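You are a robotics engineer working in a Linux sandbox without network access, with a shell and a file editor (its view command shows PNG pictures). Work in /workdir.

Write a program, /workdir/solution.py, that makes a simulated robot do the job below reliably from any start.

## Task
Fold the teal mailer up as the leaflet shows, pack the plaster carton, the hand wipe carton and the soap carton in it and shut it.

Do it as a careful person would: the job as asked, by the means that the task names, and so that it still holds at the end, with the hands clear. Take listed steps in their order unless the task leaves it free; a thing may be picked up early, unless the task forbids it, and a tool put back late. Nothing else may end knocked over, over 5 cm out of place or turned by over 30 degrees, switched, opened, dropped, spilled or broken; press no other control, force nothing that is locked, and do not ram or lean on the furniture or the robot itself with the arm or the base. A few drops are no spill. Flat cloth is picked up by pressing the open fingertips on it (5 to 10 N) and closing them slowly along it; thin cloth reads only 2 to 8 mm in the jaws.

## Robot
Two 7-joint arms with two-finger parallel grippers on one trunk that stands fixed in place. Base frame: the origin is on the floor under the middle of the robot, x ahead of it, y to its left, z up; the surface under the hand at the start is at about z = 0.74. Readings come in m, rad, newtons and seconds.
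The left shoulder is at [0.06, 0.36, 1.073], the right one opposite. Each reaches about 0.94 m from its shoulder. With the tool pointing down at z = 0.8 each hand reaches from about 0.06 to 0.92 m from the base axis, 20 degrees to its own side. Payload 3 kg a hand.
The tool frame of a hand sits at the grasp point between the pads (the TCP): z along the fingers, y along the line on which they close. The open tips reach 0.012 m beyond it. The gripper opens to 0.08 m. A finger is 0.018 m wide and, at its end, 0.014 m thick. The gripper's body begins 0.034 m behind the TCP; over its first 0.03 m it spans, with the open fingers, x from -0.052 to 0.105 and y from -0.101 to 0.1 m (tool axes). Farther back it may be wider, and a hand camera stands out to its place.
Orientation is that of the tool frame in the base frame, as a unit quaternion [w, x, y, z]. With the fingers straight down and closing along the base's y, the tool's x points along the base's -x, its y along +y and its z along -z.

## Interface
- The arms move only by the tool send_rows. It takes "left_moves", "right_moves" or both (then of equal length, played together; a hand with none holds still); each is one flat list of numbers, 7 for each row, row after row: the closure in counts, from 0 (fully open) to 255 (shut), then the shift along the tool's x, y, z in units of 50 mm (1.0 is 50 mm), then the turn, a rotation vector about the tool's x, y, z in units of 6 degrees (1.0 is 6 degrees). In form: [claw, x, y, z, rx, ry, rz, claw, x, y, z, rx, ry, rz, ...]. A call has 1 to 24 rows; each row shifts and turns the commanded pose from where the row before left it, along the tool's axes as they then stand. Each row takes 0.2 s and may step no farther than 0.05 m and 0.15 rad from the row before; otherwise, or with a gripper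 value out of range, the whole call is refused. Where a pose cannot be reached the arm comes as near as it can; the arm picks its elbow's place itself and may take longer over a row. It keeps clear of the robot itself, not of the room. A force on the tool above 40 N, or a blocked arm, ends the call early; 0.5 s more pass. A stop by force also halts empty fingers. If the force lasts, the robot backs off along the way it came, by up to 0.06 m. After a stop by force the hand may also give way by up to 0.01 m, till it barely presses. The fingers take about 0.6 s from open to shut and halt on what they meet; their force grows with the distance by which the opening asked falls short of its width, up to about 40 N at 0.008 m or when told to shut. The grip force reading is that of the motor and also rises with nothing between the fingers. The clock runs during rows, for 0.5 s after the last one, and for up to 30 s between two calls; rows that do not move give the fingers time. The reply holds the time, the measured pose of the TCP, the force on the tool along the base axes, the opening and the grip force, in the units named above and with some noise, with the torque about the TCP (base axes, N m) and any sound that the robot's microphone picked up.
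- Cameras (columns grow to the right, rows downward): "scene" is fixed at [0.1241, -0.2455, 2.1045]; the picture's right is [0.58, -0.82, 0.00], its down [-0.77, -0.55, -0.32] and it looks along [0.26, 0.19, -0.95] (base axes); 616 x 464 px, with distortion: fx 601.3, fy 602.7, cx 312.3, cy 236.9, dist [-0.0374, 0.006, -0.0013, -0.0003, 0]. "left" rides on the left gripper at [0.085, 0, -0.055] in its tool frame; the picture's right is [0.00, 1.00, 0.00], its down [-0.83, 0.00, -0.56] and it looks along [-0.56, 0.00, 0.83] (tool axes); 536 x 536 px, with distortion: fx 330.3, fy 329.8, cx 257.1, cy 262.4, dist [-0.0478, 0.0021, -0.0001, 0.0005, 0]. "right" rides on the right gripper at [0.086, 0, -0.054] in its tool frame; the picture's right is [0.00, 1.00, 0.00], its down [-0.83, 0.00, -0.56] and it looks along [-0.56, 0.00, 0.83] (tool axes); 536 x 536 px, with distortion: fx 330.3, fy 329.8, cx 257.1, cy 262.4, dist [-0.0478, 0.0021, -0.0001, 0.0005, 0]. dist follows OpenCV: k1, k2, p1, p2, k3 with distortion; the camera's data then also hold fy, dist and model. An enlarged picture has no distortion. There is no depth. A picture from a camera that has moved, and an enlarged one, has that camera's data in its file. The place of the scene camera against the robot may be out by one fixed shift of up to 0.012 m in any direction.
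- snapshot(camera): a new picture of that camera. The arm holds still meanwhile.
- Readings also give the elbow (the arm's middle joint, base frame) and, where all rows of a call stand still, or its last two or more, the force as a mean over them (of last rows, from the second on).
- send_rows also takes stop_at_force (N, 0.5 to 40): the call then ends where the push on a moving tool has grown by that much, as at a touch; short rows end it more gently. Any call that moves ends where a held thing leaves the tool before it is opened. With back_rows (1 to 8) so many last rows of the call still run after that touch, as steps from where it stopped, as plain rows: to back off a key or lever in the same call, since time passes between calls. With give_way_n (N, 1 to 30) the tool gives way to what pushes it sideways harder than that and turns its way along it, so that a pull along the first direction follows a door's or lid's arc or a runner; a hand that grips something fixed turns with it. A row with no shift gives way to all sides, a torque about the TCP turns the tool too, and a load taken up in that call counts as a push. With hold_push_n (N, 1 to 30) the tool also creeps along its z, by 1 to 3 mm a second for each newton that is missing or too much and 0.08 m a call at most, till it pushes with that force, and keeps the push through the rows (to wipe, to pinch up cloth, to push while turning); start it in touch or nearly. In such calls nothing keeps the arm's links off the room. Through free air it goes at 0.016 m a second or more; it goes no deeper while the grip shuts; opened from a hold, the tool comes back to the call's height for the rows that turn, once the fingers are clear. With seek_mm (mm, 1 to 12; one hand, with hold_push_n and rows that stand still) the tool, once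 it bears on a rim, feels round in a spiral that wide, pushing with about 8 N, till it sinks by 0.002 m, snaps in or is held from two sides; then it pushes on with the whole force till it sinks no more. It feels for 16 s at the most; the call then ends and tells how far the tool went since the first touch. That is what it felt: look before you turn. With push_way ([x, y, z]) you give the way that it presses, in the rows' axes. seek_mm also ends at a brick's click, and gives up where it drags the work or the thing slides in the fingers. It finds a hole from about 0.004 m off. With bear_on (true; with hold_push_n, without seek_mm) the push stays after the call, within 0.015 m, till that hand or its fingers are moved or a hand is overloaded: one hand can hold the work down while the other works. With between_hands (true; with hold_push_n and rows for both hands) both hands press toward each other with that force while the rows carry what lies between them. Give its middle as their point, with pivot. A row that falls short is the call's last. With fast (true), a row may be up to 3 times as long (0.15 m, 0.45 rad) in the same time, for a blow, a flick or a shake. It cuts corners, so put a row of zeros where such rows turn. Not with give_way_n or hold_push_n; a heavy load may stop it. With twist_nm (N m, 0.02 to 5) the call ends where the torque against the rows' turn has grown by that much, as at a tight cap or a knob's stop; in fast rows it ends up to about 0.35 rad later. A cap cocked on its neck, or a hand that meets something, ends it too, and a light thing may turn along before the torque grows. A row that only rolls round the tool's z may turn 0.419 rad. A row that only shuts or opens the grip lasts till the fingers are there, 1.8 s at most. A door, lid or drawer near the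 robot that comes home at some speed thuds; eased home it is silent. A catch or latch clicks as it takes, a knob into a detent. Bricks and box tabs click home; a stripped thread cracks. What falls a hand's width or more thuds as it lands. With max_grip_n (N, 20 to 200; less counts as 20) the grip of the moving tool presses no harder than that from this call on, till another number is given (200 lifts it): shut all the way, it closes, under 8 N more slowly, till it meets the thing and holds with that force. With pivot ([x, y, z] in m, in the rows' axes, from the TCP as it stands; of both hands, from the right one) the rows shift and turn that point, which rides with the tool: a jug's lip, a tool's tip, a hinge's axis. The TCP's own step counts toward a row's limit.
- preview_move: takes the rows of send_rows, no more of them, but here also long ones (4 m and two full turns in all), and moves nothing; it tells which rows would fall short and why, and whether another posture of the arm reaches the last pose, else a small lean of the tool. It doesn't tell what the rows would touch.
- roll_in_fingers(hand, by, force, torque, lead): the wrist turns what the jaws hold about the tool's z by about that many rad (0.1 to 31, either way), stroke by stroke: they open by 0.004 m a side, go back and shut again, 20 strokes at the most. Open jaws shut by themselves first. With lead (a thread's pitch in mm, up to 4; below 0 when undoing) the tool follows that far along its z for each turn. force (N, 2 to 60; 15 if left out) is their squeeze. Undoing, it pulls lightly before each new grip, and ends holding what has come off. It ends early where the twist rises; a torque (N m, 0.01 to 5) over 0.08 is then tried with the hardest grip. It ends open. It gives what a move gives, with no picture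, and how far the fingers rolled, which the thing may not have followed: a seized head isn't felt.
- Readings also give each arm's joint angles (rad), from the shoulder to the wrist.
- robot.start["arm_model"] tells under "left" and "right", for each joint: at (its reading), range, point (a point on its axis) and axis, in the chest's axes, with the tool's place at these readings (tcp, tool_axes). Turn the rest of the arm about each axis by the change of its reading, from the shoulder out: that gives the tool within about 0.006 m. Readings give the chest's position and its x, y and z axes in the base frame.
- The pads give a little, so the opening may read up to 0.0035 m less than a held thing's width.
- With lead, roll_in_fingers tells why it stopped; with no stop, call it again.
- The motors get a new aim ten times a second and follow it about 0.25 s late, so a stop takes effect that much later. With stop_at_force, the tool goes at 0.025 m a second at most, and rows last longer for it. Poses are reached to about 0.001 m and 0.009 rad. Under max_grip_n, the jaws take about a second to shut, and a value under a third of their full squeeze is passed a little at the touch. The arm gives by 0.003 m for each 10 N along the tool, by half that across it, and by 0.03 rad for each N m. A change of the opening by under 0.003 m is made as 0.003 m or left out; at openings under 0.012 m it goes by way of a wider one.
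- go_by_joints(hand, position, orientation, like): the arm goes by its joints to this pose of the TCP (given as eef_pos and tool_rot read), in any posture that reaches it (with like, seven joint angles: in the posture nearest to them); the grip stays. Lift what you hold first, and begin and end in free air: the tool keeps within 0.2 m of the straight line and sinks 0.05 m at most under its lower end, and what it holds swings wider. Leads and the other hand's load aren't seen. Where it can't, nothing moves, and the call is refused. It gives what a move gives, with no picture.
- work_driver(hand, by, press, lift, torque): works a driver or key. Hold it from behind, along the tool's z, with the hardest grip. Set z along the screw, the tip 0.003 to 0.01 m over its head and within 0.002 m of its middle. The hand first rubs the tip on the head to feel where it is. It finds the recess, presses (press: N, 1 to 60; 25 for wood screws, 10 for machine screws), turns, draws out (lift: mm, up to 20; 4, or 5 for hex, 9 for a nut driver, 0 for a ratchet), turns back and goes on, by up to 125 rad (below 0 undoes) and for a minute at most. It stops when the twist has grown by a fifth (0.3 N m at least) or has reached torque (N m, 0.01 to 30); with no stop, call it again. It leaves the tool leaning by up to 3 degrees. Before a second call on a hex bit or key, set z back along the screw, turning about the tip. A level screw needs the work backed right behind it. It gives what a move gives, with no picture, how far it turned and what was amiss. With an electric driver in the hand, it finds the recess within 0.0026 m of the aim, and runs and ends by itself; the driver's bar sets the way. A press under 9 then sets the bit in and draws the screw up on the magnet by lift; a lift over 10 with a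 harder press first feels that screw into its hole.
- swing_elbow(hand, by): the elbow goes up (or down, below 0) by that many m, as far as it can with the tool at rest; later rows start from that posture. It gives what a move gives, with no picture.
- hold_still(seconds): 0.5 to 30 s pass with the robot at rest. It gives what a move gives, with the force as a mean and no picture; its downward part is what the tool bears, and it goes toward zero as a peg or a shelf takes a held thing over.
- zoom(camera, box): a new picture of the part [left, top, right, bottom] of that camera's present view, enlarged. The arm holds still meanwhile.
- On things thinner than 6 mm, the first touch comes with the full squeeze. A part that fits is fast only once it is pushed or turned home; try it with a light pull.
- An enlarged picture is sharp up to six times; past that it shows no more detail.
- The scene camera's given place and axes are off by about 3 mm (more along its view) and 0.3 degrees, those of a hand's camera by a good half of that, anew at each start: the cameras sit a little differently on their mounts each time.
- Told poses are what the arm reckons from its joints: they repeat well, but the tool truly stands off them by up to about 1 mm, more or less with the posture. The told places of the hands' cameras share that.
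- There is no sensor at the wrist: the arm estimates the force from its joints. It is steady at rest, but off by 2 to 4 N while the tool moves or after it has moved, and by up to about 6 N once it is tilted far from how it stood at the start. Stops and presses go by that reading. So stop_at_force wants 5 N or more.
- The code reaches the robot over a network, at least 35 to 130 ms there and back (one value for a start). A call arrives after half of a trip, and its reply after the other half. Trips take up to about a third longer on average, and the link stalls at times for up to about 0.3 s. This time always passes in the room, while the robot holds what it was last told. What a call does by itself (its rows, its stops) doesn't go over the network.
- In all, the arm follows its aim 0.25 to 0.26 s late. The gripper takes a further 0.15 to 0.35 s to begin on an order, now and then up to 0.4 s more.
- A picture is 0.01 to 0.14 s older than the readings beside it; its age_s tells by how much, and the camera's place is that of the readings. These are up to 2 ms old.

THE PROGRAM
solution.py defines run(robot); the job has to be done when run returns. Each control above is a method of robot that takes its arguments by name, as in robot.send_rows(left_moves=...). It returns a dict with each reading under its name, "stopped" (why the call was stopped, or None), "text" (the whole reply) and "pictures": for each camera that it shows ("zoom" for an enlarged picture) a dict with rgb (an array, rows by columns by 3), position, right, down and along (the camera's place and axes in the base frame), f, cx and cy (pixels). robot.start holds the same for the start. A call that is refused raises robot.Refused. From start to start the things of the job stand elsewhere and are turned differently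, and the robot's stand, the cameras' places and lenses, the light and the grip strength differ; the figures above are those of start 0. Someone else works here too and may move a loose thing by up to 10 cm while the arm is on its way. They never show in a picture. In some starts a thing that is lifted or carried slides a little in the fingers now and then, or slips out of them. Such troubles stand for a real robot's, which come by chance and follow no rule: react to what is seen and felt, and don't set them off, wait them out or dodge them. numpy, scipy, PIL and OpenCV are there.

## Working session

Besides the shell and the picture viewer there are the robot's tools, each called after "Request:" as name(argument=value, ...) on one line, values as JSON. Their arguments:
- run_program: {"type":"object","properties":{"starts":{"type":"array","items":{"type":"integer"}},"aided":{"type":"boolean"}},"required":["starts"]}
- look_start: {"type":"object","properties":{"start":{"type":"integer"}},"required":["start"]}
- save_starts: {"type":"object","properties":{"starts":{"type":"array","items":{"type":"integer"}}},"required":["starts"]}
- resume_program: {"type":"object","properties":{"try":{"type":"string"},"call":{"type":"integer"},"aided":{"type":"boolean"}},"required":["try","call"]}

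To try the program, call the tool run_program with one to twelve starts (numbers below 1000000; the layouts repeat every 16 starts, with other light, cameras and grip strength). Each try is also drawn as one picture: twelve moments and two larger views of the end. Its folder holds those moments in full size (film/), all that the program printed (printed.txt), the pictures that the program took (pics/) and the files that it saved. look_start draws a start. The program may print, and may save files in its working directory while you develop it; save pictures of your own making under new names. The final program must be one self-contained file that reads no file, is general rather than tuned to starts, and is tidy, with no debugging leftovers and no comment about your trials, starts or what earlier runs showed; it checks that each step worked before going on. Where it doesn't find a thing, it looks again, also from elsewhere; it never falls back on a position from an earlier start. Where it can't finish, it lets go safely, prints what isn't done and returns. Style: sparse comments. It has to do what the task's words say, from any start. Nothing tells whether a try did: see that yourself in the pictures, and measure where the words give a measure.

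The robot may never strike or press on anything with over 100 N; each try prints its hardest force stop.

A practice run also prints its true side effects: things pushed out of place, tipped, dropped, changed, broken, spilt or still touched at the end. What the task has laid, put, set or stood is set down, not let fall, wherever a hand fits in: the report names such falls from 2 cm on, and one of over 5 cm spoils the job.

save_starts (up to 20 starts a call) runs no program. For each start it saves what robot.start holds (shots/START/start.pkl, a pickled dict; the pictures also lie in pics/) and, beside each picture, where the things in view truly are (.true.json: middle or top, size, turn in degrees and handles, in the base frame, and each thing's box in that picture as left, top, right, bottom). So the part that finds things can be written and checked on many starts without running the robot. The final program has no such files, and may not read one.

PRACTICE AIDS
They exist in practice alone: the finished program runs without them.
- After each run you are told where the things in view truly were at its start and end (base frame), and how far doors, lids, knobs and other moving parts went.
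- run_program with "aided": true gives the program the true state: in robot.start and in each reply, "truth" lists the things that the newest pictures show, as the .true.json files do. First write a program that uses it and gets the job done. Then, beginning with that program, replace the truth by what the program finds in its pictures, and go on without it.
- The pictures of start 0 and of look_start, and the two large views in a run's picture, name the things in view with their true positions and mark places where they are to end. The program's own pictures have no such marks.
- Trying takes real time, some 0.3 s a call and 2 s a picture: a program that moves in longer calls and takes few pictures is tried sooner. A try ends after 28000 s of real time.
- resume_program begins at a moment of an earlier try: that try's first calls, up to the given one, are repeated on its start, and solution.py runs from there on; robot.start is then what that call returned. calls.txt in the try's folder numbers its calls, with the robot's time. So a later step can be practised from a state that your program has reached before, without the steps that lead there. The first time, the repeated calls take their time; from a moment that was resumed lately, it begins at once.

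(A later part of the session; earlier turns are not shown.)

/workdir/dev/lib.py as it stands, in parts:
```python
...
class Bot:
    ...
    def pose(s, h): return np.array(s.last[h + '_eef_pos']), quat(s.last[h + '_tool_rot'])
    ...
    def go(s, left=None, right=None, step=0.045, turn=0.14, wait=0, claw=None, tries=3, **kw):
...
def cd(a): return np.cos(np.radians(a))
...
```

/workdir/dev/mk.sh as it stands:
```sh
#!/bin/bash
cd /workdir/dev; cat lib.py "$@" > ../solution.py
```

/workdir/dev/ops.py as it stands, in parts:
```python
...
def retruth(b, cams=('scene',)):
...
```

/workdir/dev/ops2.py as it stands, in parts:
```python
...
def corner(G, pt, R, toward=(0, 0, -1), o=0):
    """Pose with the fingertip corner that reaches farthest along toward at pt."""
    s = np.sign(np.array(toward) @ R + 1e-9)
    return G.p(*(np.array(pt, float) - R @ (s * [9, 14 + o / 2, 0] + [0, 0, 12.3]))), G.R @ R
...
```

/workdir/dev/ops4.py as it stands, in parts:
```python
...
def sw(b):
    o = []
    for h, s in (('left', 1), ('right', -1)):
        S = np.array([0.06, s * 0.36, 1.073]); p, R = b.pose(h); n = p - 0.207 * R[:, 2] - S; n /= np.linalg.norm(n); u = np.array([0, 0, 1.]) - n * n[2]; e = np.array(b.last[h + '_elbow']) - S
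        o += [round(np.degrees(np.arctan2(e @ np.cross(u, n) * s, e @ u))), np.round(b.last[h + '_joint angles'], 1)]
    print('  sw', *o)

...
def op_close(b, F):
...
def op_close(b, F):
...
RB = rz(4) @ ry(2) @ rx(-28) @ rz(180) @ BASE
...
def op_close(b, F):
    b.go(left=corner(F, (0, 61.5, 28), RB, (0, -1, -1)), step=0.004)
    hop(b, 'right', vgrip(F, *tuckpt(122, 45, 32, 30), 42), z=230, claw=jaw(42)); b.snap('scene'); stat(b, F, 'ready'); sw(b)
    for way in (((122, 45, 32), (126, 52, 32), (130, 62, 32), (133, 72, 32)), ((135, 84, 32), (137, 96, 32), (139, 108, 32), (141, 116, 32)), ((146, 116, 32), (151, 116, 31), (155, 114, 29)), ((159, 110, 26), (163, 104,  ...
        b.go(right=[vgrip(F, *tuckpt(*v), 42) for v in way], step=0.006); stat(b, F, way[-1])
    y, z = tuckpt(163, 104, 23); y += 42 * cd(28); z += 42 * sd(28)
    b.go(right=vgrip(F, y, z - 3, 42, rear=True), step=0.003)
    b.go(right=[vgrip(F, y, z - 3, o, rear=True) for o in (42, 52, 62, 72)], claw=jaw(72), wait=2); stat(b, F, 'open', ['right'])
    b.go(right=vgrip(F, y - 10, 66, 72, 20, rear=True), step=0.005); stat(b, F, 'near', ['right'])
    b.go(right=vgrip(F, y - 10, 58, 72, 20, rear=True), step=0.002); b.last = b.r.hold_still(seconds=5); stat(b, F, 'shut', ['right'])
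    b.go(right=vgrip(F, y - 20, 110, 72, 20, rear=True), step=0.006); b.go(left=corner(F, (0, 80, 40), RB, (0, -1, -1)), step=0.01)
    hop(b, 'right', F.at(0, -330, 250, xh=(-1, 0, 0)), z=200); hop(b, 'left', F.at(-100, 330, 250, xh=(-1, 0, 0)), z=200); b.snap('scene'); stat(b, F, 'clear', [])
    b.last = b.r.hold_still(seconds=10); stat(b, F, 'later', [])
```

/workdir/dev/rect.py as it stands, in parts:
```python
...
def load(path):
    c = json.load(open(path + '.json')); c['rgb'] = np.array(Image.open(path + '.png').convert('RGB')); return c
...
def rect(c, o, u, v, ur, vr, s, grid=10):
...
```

Request:
resume_program(try="065_start13", call=290, aided=true)

```text
start 13: the program crashed; ended at 546 s after 11 calls; force stops 0; side effects: none; picture: runs/067_start13/film.png
truly, at the start (base frame, m): teal mailer middle [0.502, -0.188, 0.741], turned -4.0 degrees; plaster carton middle [0.44, -0.409, 0.748], turned 51.0 degrees; teal mailer inside top [0.502, -0.184, 0.743], turned -4.0 degrees; hand wipe carton middle [0.551, -0.38, 0.748], turned -34.0 degrees; soap carton middle [0.475, 0.255, 0.748], turned -96.0 degrees; teal mailer front wall middle [0.496, -0.276, 0.741], turned to 0.0 degrees (shut 90.0, open 0.0); teal mailer tuck flap middle [0.519, 0.068, 0.741], turned to -0.0 degrees (shut 90.0, open 0.0); teal mailer left front ear middle [0.373, -0.267, 0.741], turned to -0.0 degrees (shut 90.0, open 0.0); teal mailer lid middle [0.513, -0.014, 0.741], turned to -0.0 degrees (shut 90.0, open 0.0); teal mailer left lid wing middle [0.403, -0.006, 0.741], turned to 0.0 degrees (shut 90.0, open 0.0); teal mailer right front ear middle [0.619, -0.283, 0.741], turned to -0.0 degrees (shut 90.0, open 0.0); teal mailer back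 wall middle [0.508, -0.1, 0.741], turned to -0.0 degrees (shut 90.0, open 0.0); teal mailer right lid wing middle [0.624, -0.02, 0.741], turned to 0.0 degrees (shut 90.0, open 0.0); teal mailer left back ear middle [0.384, -0.094, 0.741], turned to 0.0 degrees (shut 90.0, open 0.0); teal mailer left outer wall middle [0.372, -0.18, 0.741], turned to -0.0 degrees (shut 90.0, open 0.0); teal mailer left wall top middle [0.34, -0.178, 0.741], turned to -0.0 degrees (shut 90.0, open 0.0)
truly, at the end (base frame, m): teal mailer middle [0.506, -0.044, 0.741], turned -21.0 degrees; plaster carton middle [0.47, -0.023, 0.751], turned 69.0 degrees; teal mailer back wall middle [0.527, 0.01, 0.771], turned to 91.3 degrees (shut 90.0, open 0.0); teal mailer tuck flap middle [0.499, -0.063, 0.908], turned to 46.7 degrees (shut 90.0, open 0.0); teal mailer lid middle [0.517, -0.015, 0.85], turned to 26.3 degrees (shut 90.0, open 0.0); teal mailer right inner wall middle [0.594, -0.078, 0.772], turned to 97.5 degrees (shut 90.0, open 0.0); teal mailer right outer wall middle [0.6, -0.081, 0.771], turned to 89.6 degrees (shut 90.0, open 0.0); teal mailer right wall top middle [0.597, -0.08, 0.8], turned to 81.8 degrees (shut 90.0, open 0.0); teal mailer left back ear middle [0.427, 0.021, 0.769], turned to 89.5 degrees (shut 90.0, open 0.0); teal mailer left inner wall middle [0.419, -0.01, 0.771], turned to 92.7 degrees (shut 90.0, open 0.0); teal mailer front wall middle [0.485, -0.1, 0.77], turned to 89.4 degrees (shut 90.0, open 0.0); teal mailer left wall top middle [0.415, -0.009, 0.8], turned to 86.5 degrees (shut 90.0, open 0.0); teal mailer left outer wall middle [0.412, -0.008, 0.771], turned to 89.5 degrees (shut 90.0, open 0.0); teal mailer left lid wing middle [0.427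, -0.001, 0.842], turned to 89.3 degrees (shut 90.0, open 0.0); teal mailer right front ear middle [0.585, -0.111, 0.769], turned to 89.5 degrees (shut 90.0, open 0.0); teal mailer left front ear middle [0.403, -0.04, 0.769], turned to 89.5 degrees (shut 90.0, open 0.0)
truly, parts that move: teal mailer front wall turns from 90 (shut) to 0 (open) degrees: 0 at the start, 0 to 89.4 on the way, 89.4 at the end; teal mailer tuck flap turns from 90 (shut) to 0 (open) degrees: -0 at the start, -0 to 47 on the way, 46.7 at the end; teal mailer left front ear turns from 90 (shut) to 0 (open) degrees: -0 at the start, -0 to 89.5 on the way, 89.5 at the end; teal mailer lid turns from 90 (shut) to 0 (open) degrees: -0 at the start, -6.2 to 53.8 on the way, 26.3 at the end; teal mailer left lid wing turns from 90 (shut) to 0 (open) degrees: 0 at the start, 0 to 89.3 on the way, 89.3 at the end; teal mailer right front ear turns from 90 (shut) to 0 (open) degrees: -0 at the start, -0 to 89.5 on the way, 89.5 at the end; teal mailer back wall turns from 90 (shut) to 0 (open) degrees: -0 at the start, -0 to 91.3 on the way, 91.3 at the end; teal mailer right lid wing turns from 90 (shut) to 0 (open) degrees: 0 at the start, 0 to 88.9 on the way, 88.9 at the end
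ploughed l[ 13. -11. 117.] e0.4 F[2. 1. 2.] o0 F=89 B=91 Lid=54 T=47 lt=86 li=93 ro=90 rt=82 ri=98 lw=89 rw=89 M[ -0. -12.   1.] -0 t0
behind l[13. 85. 34.] e0.7 F[1. 1. 0.] o0 Lid=26 lbe=90 lo=90 M[ -1. -14.   1.] -0 t0
ready l[13. 76. 34.] e0.6 F[ 0. -0.  0.] o0 r[ -0. -11. 224.] e1.1 F[-0. -0. -2.] o42  M[-0.  0.  1.] 0 t0
  sw 17 [ 0.   0.7  0.5  2.1  0.3  0.4 -1.8] 27 [-1.   0.4  1.5  2.5 -0.3  0.3  1. ]
  NOTE right hand out of reach, approached as far as the arm can: row 2 (row 2: the arm would meet the other arm; short by 0.006 m and 0.0 rad)
(133, 72, 32) l[13. 76. 34.] e0.5 F[ 1. -0.  0.] o0 r[ -0. -13. 218.] e0.0 F[ 0. -0. -1.] o42  M[-0.  0.  1.] 0 t0
  NOTE right hand out of reach, approached as far as the arm can: row 1 (row 1: the arm would meet the other arm; short by 0.006 m and 0.0 rad)
out of reach
```

```bash
cd /workdir; grep -l swing_elbow dev/*.py runs/*/calls.txt; tail -12 runs/067_start13/calls.txt | cut -c1-60 | tr '\n' ';'
```

```text
290 527.5 s snapshot;291 527.6 s snapshot;292 531.8 s send_rows;293 531.8 s snapshot;294 536.0 s send_rows;295 538.7 s send_rows;296 538.8 s snapshot;297 540.5 s send_rows;298 544.5 s send_rows;299 544.5 s snapshot;300 545.6 s send_rows;301 546.4 s send_rows;
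```

```bash
cd /workdir; cat >> dev/ops4.py <<'EOF'
def elbow(b, h, want=50):
    s = 1 if h == 'left' else -1; S = np.array([0.06, s * 0.36, 1.073]); p, R = b.pose(h); n = p - 0.207 * R[:, 2] - S; n /= np.linalg.norm(n)
    u = np.array([0, 0, 1.]) - n * n[2]; k = np.linalg.norm(u); u /= k; e = np.array(b.last[h + '_elbow']) - S; a, c = e @ u, e @ np.cross(u, n) * s
    by = k * (np.hypot(a, c) * cd(want) - a); t = b.last['clock']
    b.last = b.r.swing_elbow(hand=h, by=float(by)); print('swing', h, round(by, 3), round(b.last['clock'] - t, 1), [l for l in b.last['text'].split('\n') if 'elbow' in l and '_elbow' not in l]); sw(b)
EOF
python3 - <<'EOF'
s=open('/workdir/dev/ops4.py').read()
s=s.replace("    b.go(left=corner(F, (0, 61.5, 28), RB, (0, -1, -1)), step=0.004)\n","    elbow(b, 'left'); elbow(b, 'right'); b.go(left=corner(F, (0, 61.5, 28), RB, (0, -1, -1)), step=0.004)\n")
s=s.replace("(122, 45, 32, 30), 42), z=230","(116, 46, 32, 25), 42), z=230").replace("for way in (((122, 45, 32), (126, 52, 32),","for way in (((116, 46, 32), (124, 52, 32),")
open('/workdir/dev/ops4.py','w').write(s)
EOF
cat > dev/e28.py <<'EOF'
def run(robot):
    b = Bot(robot); op_close(b, retruth(b))
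EOF
dev/mk.sh ops.py ops2.py ops3.py ops4.py e28.py
```

```text
(no output)
```

Request:
resume_program(try="067_start13", call=296, aided=true)

```text
start 13: the program ran to its end; ended at 588 s after 21 calls; force stops 0; side effects: none; picture: runs/068_start13/film.png
truly, at the start (base frame, m): teal mailer middle [0.502, -0.188, 0.741], turned -4.0 degrees; plaster carton middle [0.44, -0.409, 0.748], turned 51.0 degrees; teal mailer inside top [0.502, -0.184, 0.743], turned -4.0 degrees; hand wipe carton middle [0.551, -0.38, 0.748], turned -34.0 degrees; soap carton middle [0.475, 0.255, 0.748], turned -96.0 degrees; teal mailer front wall middle [0.496, -0.276, 0.741], turned to 0.0 degrees (shut 90.0, open 0.0); teal mailer tuck flap middle [0.519, 0.068, 0.741], turned to -0.0 degrees (shut 90.0, open 0.0); teal mailer left front ear middle [0.373, -0.267, 0.741], turned to -0.0 degrees (shut 90.0, open 0.0); teal mailer lid middle [0.513, -0.014, 0.741], turned to -0.0 degrees (shut 90.0, open 0.0); teal mailer left lid wing middle [0.403, -0.006, 0.741], turned to 0.0 degrees (shut 90.0, open 0.0); teal mailer right front ear middle [0.619, -0.283, 0.741], turned to -0.0 degrees (shut 90.0, open 0.0); teal mailer back wall middle [0.508, -0.1, 0.741], turned to -0.0 degrees (shut 90.0, open 0.0); teal mailer right lid wing middle [0.624, -0.02, 0.741], turned to 0.0 degrees (shut 90.0, open 0.0); teal mailer left back ear middle [0.384, -0.094, 0.741], turned to 0.0 degrees (shut 90.0, open 0.0); teal mailer left outer wall middle [0.372, -0.18, 0.741], turned to -0.0 degrees (shut 90.0, open 0.0); teal mailer left wall top middle [0.34, -0.178, 0.741], turned to -0.0 degrees (shut 90.0, open 0.0)
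truly, at the end (base frame, m): teal mailer middle [0.506, -0.046, 0.741], turned -20.0 degrees; plaster carton middle [0.469, -0.025, 0.751], turned 70.0 degrees; folded staff t-shirt middle [0.539, 0.538, 0.769], turned -89.0 degrees; folded staff t-shirt middle [0.546, 0.541, 0.749], turned -91.0 degrees; teal mailer front wall middle [0.485, -0.102, 0.77], turned to 89.3 degrees (shut 90.0, open 0.0); teal mailer tuck flap middle [0.486, -0.099, 0.769], turned to 88.3 degrees (shut 90.0, open 0.0); teal mailer back wall middle [0.526, 0.009, 0.771], turned to 91.1 degrees (shut 90.0, open 0.0); teal mailer left back ear middle [0.426, 0.018, 0.769], turned to 89.5 degrees (shut 90.0, open 0.0); teal mailer lid middle [0.506, -0.046, 0.797], turned to 91.2 degrees (shut 90.0, open 0.0); teal mailer left wall top middle [0.414, -0.012, 0.8], turned to 86.5 degrees (shut 90.0, open 0.0); teal mailer right wall top middle [0.598, -0.08, 0.8], turned to 81.7 degrees (shut 90.0, open 0.0); teal mailer left lid wing middle [0.422, -0.015, 0.776], turned to 89.3 degrees (shut 90.0, open 0.0); teal mailer left inner wall middle [0.418, -0.014, 0.771], turned to 92.7 degrees (shut 90.0, open 0.0); teal mailer left outer wall middle [0.411, -0.011, 0.771], turned to 89.5 degrees (shut 90.0, open 0.0); teal mailer right inner wall middle [0.594, -0.079, 0.772], turned to 97.5 degrees (shut 90.0, open 0.0); teal mailer right outer wall middle [0.601, -0.081, 0.771], turned to 89.6 degrees (shut 90.0, open 0.0)
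truly, parts that move: teal mailer front wall turns from 90 (shut) to 0 (open) degrees: 0 at the start, 0 to 89.4 on the way, 89.3 at the end; teal mailer tuck flap turns from 90 (shut) to 0 (open) degrees: -0 at the start, -0 to 110.4 on the way, 88.3 at the end; teal mailer left front ear turns from 90 (shut) to 0 (open) degrees: -0 at the start, -0 to -0 on the way, -0 at the end; teal mailer lid turns from 90 (shut) to 0 (open) degrees: -0 at the start, -6.2 to 91.2 on the way, 91.2 at the end; teal mailer left lid wing turns from 90 (shut) to 0 (open) degrees: 0 at the start, 0 to 89.3 on the way, 89.3 at the end; teal mailer right front ear turns from 90 (shut) to 0 (open) degrees: -0 at the start, -0 to -0 on the way, -0 at the end; teal mailer back wall turns from 90 (shut) to 0 (open) degrees: -0 at the start, -0 to 91.3 on the way, 91.1 at the end; teal mailer right lid wing turns from 90 (shut) to 0 (open) degrees: 0 at the start, 0 to 88.9 on the way, 88.9 at the end
swing left -0.075 1.8 []
  sw 49 [-0.5  1.   0.9  2.  -0.6  0.5 -1.1] 46 [-2.4  0.9  2.1  2.7 -0.9  1.2  0.4]
swing right -0.016 0.9 []
  sw 49 [-0.5  1.   0.9  2.  -0.6  0.5 -1.2] 49 [-2.3  1.   2.1  2.7 -0.9  1.2  0.4]
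ready l[13. 76. 34.] e0.5 F[ 1. -1.  1.] o0 r[ -1.   3. 226.] e2.1 F[ 0. -1. -3.] o42 F=89 B=91 Lid=26 T=47 lbe=90 lo=90 lt=86 li=93 ro=90 rt=82 ri=98 lw=89 M[-0.  0.  1.] 0 t0
  sw 49 [-0.4  1.   0.9  2.  -0.6  0.5 -1.1] 29 [-0.9  0.5  1.4  2.4 -0.4  0.3  1.1]
(133, 72, 32) l[13. 76. 34.] e0.5 F[ 2. -0.  1.] o0 r[ -1. -36. 151.] e2.0 F[ 1. -0.  0.] o42 Lid=45 T=67 M[-0.  0.  1.] 0 t0
(141, 116, 32) l[13. 78. 35.] e1.5 F[1. 3. 1.] o0 r[  0. -28. 121.] e2.9 F[ 1. -6.  1.] o42 Lid=55 T=110 M[1. 4. 1.] 0 t0
(155, 114, 29) l[13. 78. 35.] e1.6 F[1. 4. 1.] o0 r[ -0. -35.  99.] e2.4 F[ 1. -5.  0.] o42 Lid=66 T=107 M[1. 4. 1.] 0 t0
(163, 104, 23) l[14. 77. 35.] e0.9 F[2. 2. 2.] o0 r[ -1. -40.  90.] e1.6 F[-0. -2.  0.] o42 Lid=69 T=102 M[1. 3. 1.] 0 t0
open r[ -1. -54.  80.] e1.5 F[-1.  0.  0.] o72 Lid=70 M[0. 1. 1.] 0 t0
near r[ -1. -65.  64.] e2.1 F[ 0.  1. -0.] o72 Lid=86 T=93 M[ 1. -2.  1.] 1 t0
shut r[ -0. -65.  57.] e1.6 F[ 0. -0.  2.] o72 Lid=91 T=88 M[ 1. -2.  1.] 1 t0
clear  M[ 1. -2.  1.] 1 t0
later  M[ 1. -2.  1.] 1 t0
```

View /workdir/runs/068_start13/film.png

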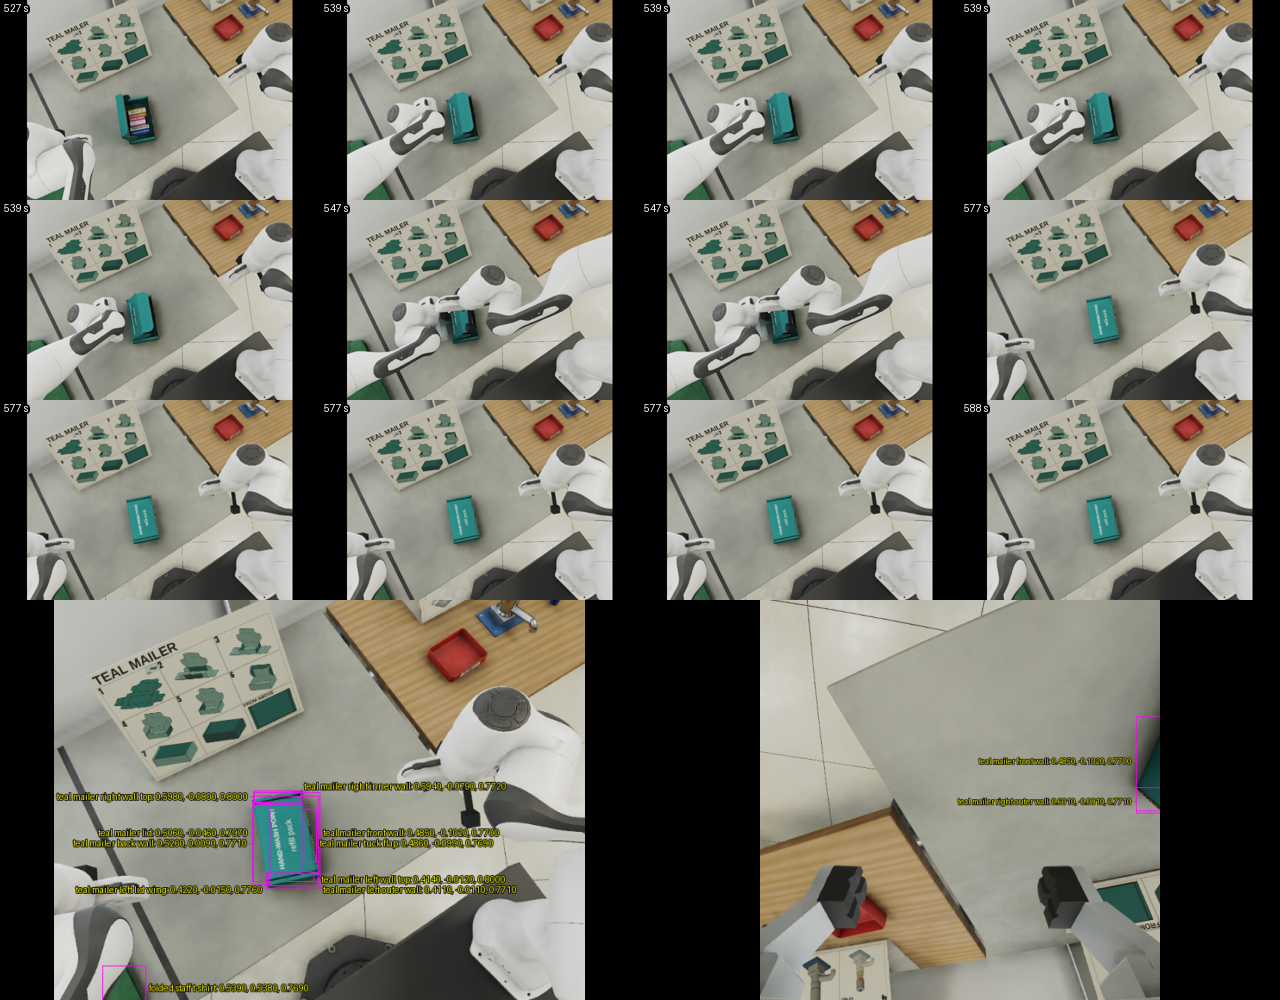

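```bash
cd /workdir; cat dev/rect.py; ls shots/0 shots/0/pics; python3 - <<'EOF'
import pickle, json
s=pickle.load(open('shots/0/start.pkl','rb')); print([k for k in s]); print({k:(v if k!='rgb' else v.shape) for k,v in s['pictures']['scene'].items()})
t=json.load(open('shots/0/pics/000_scene.true.json')); t=t if isinstance(t,list) else t.get('things',t)
print([x['name'] for x in t if 'mailer' not in x['name']])
EOF
```

```text
import json, numpy as np, cv2
from PIL import Image, ImageDraw
def load(path):
    c = json.load(open(path + '.json')); c['rgb'] = np.array(Image.open(path + '.png').convert('RGB')); return c
def project(c, P):
    d = np.asarray(P) - np.array(c['position'])
    z = d @ np.array(c['along']); x = d @ np.array(c['right']) / z; y = d @ np.array(c['down']) / z
    if 'dist' in c and c['dist'] is not None:
        k1, k2, p1, p2, k3 = c['dist']; r2 = x * x + y * y; f = 1 + k1 * r2 + k2 * r2 ** 2 + k3 * r2 ** 3
        x, y = x * f + 2 * p1 * x * y + p2 * (r2 + 2 * x * x), y * f + p1 * (r2 + 2 * y * y) + 2 * p2 * x * y
    return np.stack([c['cx'] + c['f'] * x, c['cy'] + c.get('fy', c['f']) * y], -1)
def rect(c, o, u, v, ur, vr, s, grid=10):
    a = np.arange(ur[0], ur[1], 1 / s); b = np.arange(vr[1], vr[0], -1 / s)
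    P = np.array(o) + (a[None, :, None] * np.array(u) + b[:, None, None] * np.array(v)) / 1000
    uv = project(c, P).astype(np.float32)
    im = Image.fromarray(cv2.remap(c['rgb'], uv[..., 0], uv[..., 1], cv2.INTER_CUBIC))
    if grid:
        d = ImageDraw.Draw(im, 'RGBA')
        for t in range(int(np.ceil(ur[0] / grid)) * grid, int(ur[1]), grid):
            d.line([((t - ur[0]) * s, 0), ((t - ur[0]) * s, im.height)], fill=(255, 0, 0, 70))
            if t % (2 * grid) == 0: d.text(((t - ur[0]) * s + 1, 0), str(t), fill=(255, 0, 0))
        for t in range(int(np.ceil(vr[0] / grid)) * grid, int(vr[1]), grid):
            d.line([(0, (vr[1] - t) * s), (im.width, (vr[1] - t) * s)], fill=(255, 0, 0, 70))
            if t % (2 * grid) == 0: d.text((0, (vr[1] - t) * s), str(t), fill=(255, 0, 0))
    return im
shots/0:
pics
start.pkl

shots/0/pics:
000_left.json
000_left.png
000_left.true.json
000_right.json
000_right.png
000_right.true.json
000_scene.json
000_scene.png
000_scene.true.json
['stopped', 'text', 'clock', 'left_eef_pos', 'left_tool_rot', 'left_contact_force', 'left_wrist_torque', 'left_opening', 'left_grasp_force', 'left_joint angles', 'left_elbow', 'right_eef_pos', 'right_tool_rot', 'right_contact_force', 'right_wrist_torque', 'right_opening', 'right_grasp_force', 'right_joint angles', 'right_elbow', 'chest position', 'chest axes', 'pictures', 'arm_model']
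{'position': array([ 0.1241, -0.2455,  2.1045]), 'right': array([ 0.5786, -0.8156,  0.    ]), 'down': array([-0.7721, -0.5478, -0.3221]), 'along': array([ 0.2627,  0.1864, -0.9467]), 'f': 601.3, 'cx': 312.3, 'cy': 236.9, 'fy': 602.7, 'dist': array([-0.0374,  0.006 , -0.0013, -0.0003,  0.    ]), 'model': 'radial', 'age_s': 0.05, 'rgb': (464, 616, 3)}
['plaster carton', 'hand wipe carton', 'soap carton']
```

```bash
cd /workdir/dev; cat > lay.py <<'EOF'
from rect import *
im = Image.new('RGB', (4 * 440, 4 * 280))
for s in range(16):
    c = load(f'../shots/{s}/pics/000_scene')
    t = rect(c, (0, 0, 0.74), (0, -1, 0), (1, 0, 0), (-550, 550), (250, 950), 0.4, 0); d = ImageDraw.Draw(t, 'RGBA')
    for y in range(-500, 600, 100): d.line([((y + 550) * .4, 0), ((y + 550) * .4, 280)], fill=(255, 0, 0, 150 if y == 0 else 50))
    for x in range(300, 1000, 100): d.line([(0, (950 - x) * .4), (440, (950 - x) * .4)], fill=(255, 0, 0, 150 if x == 500 else 50))
    d.text((2, 2), str(s), fill=(255, 0, 0)); im.paste(t, (s % 4 * 440, s // 4 * 280))
im.save('../tmp/lay.png')
EOF
python3 lay.py
```

```text
(no output)
```

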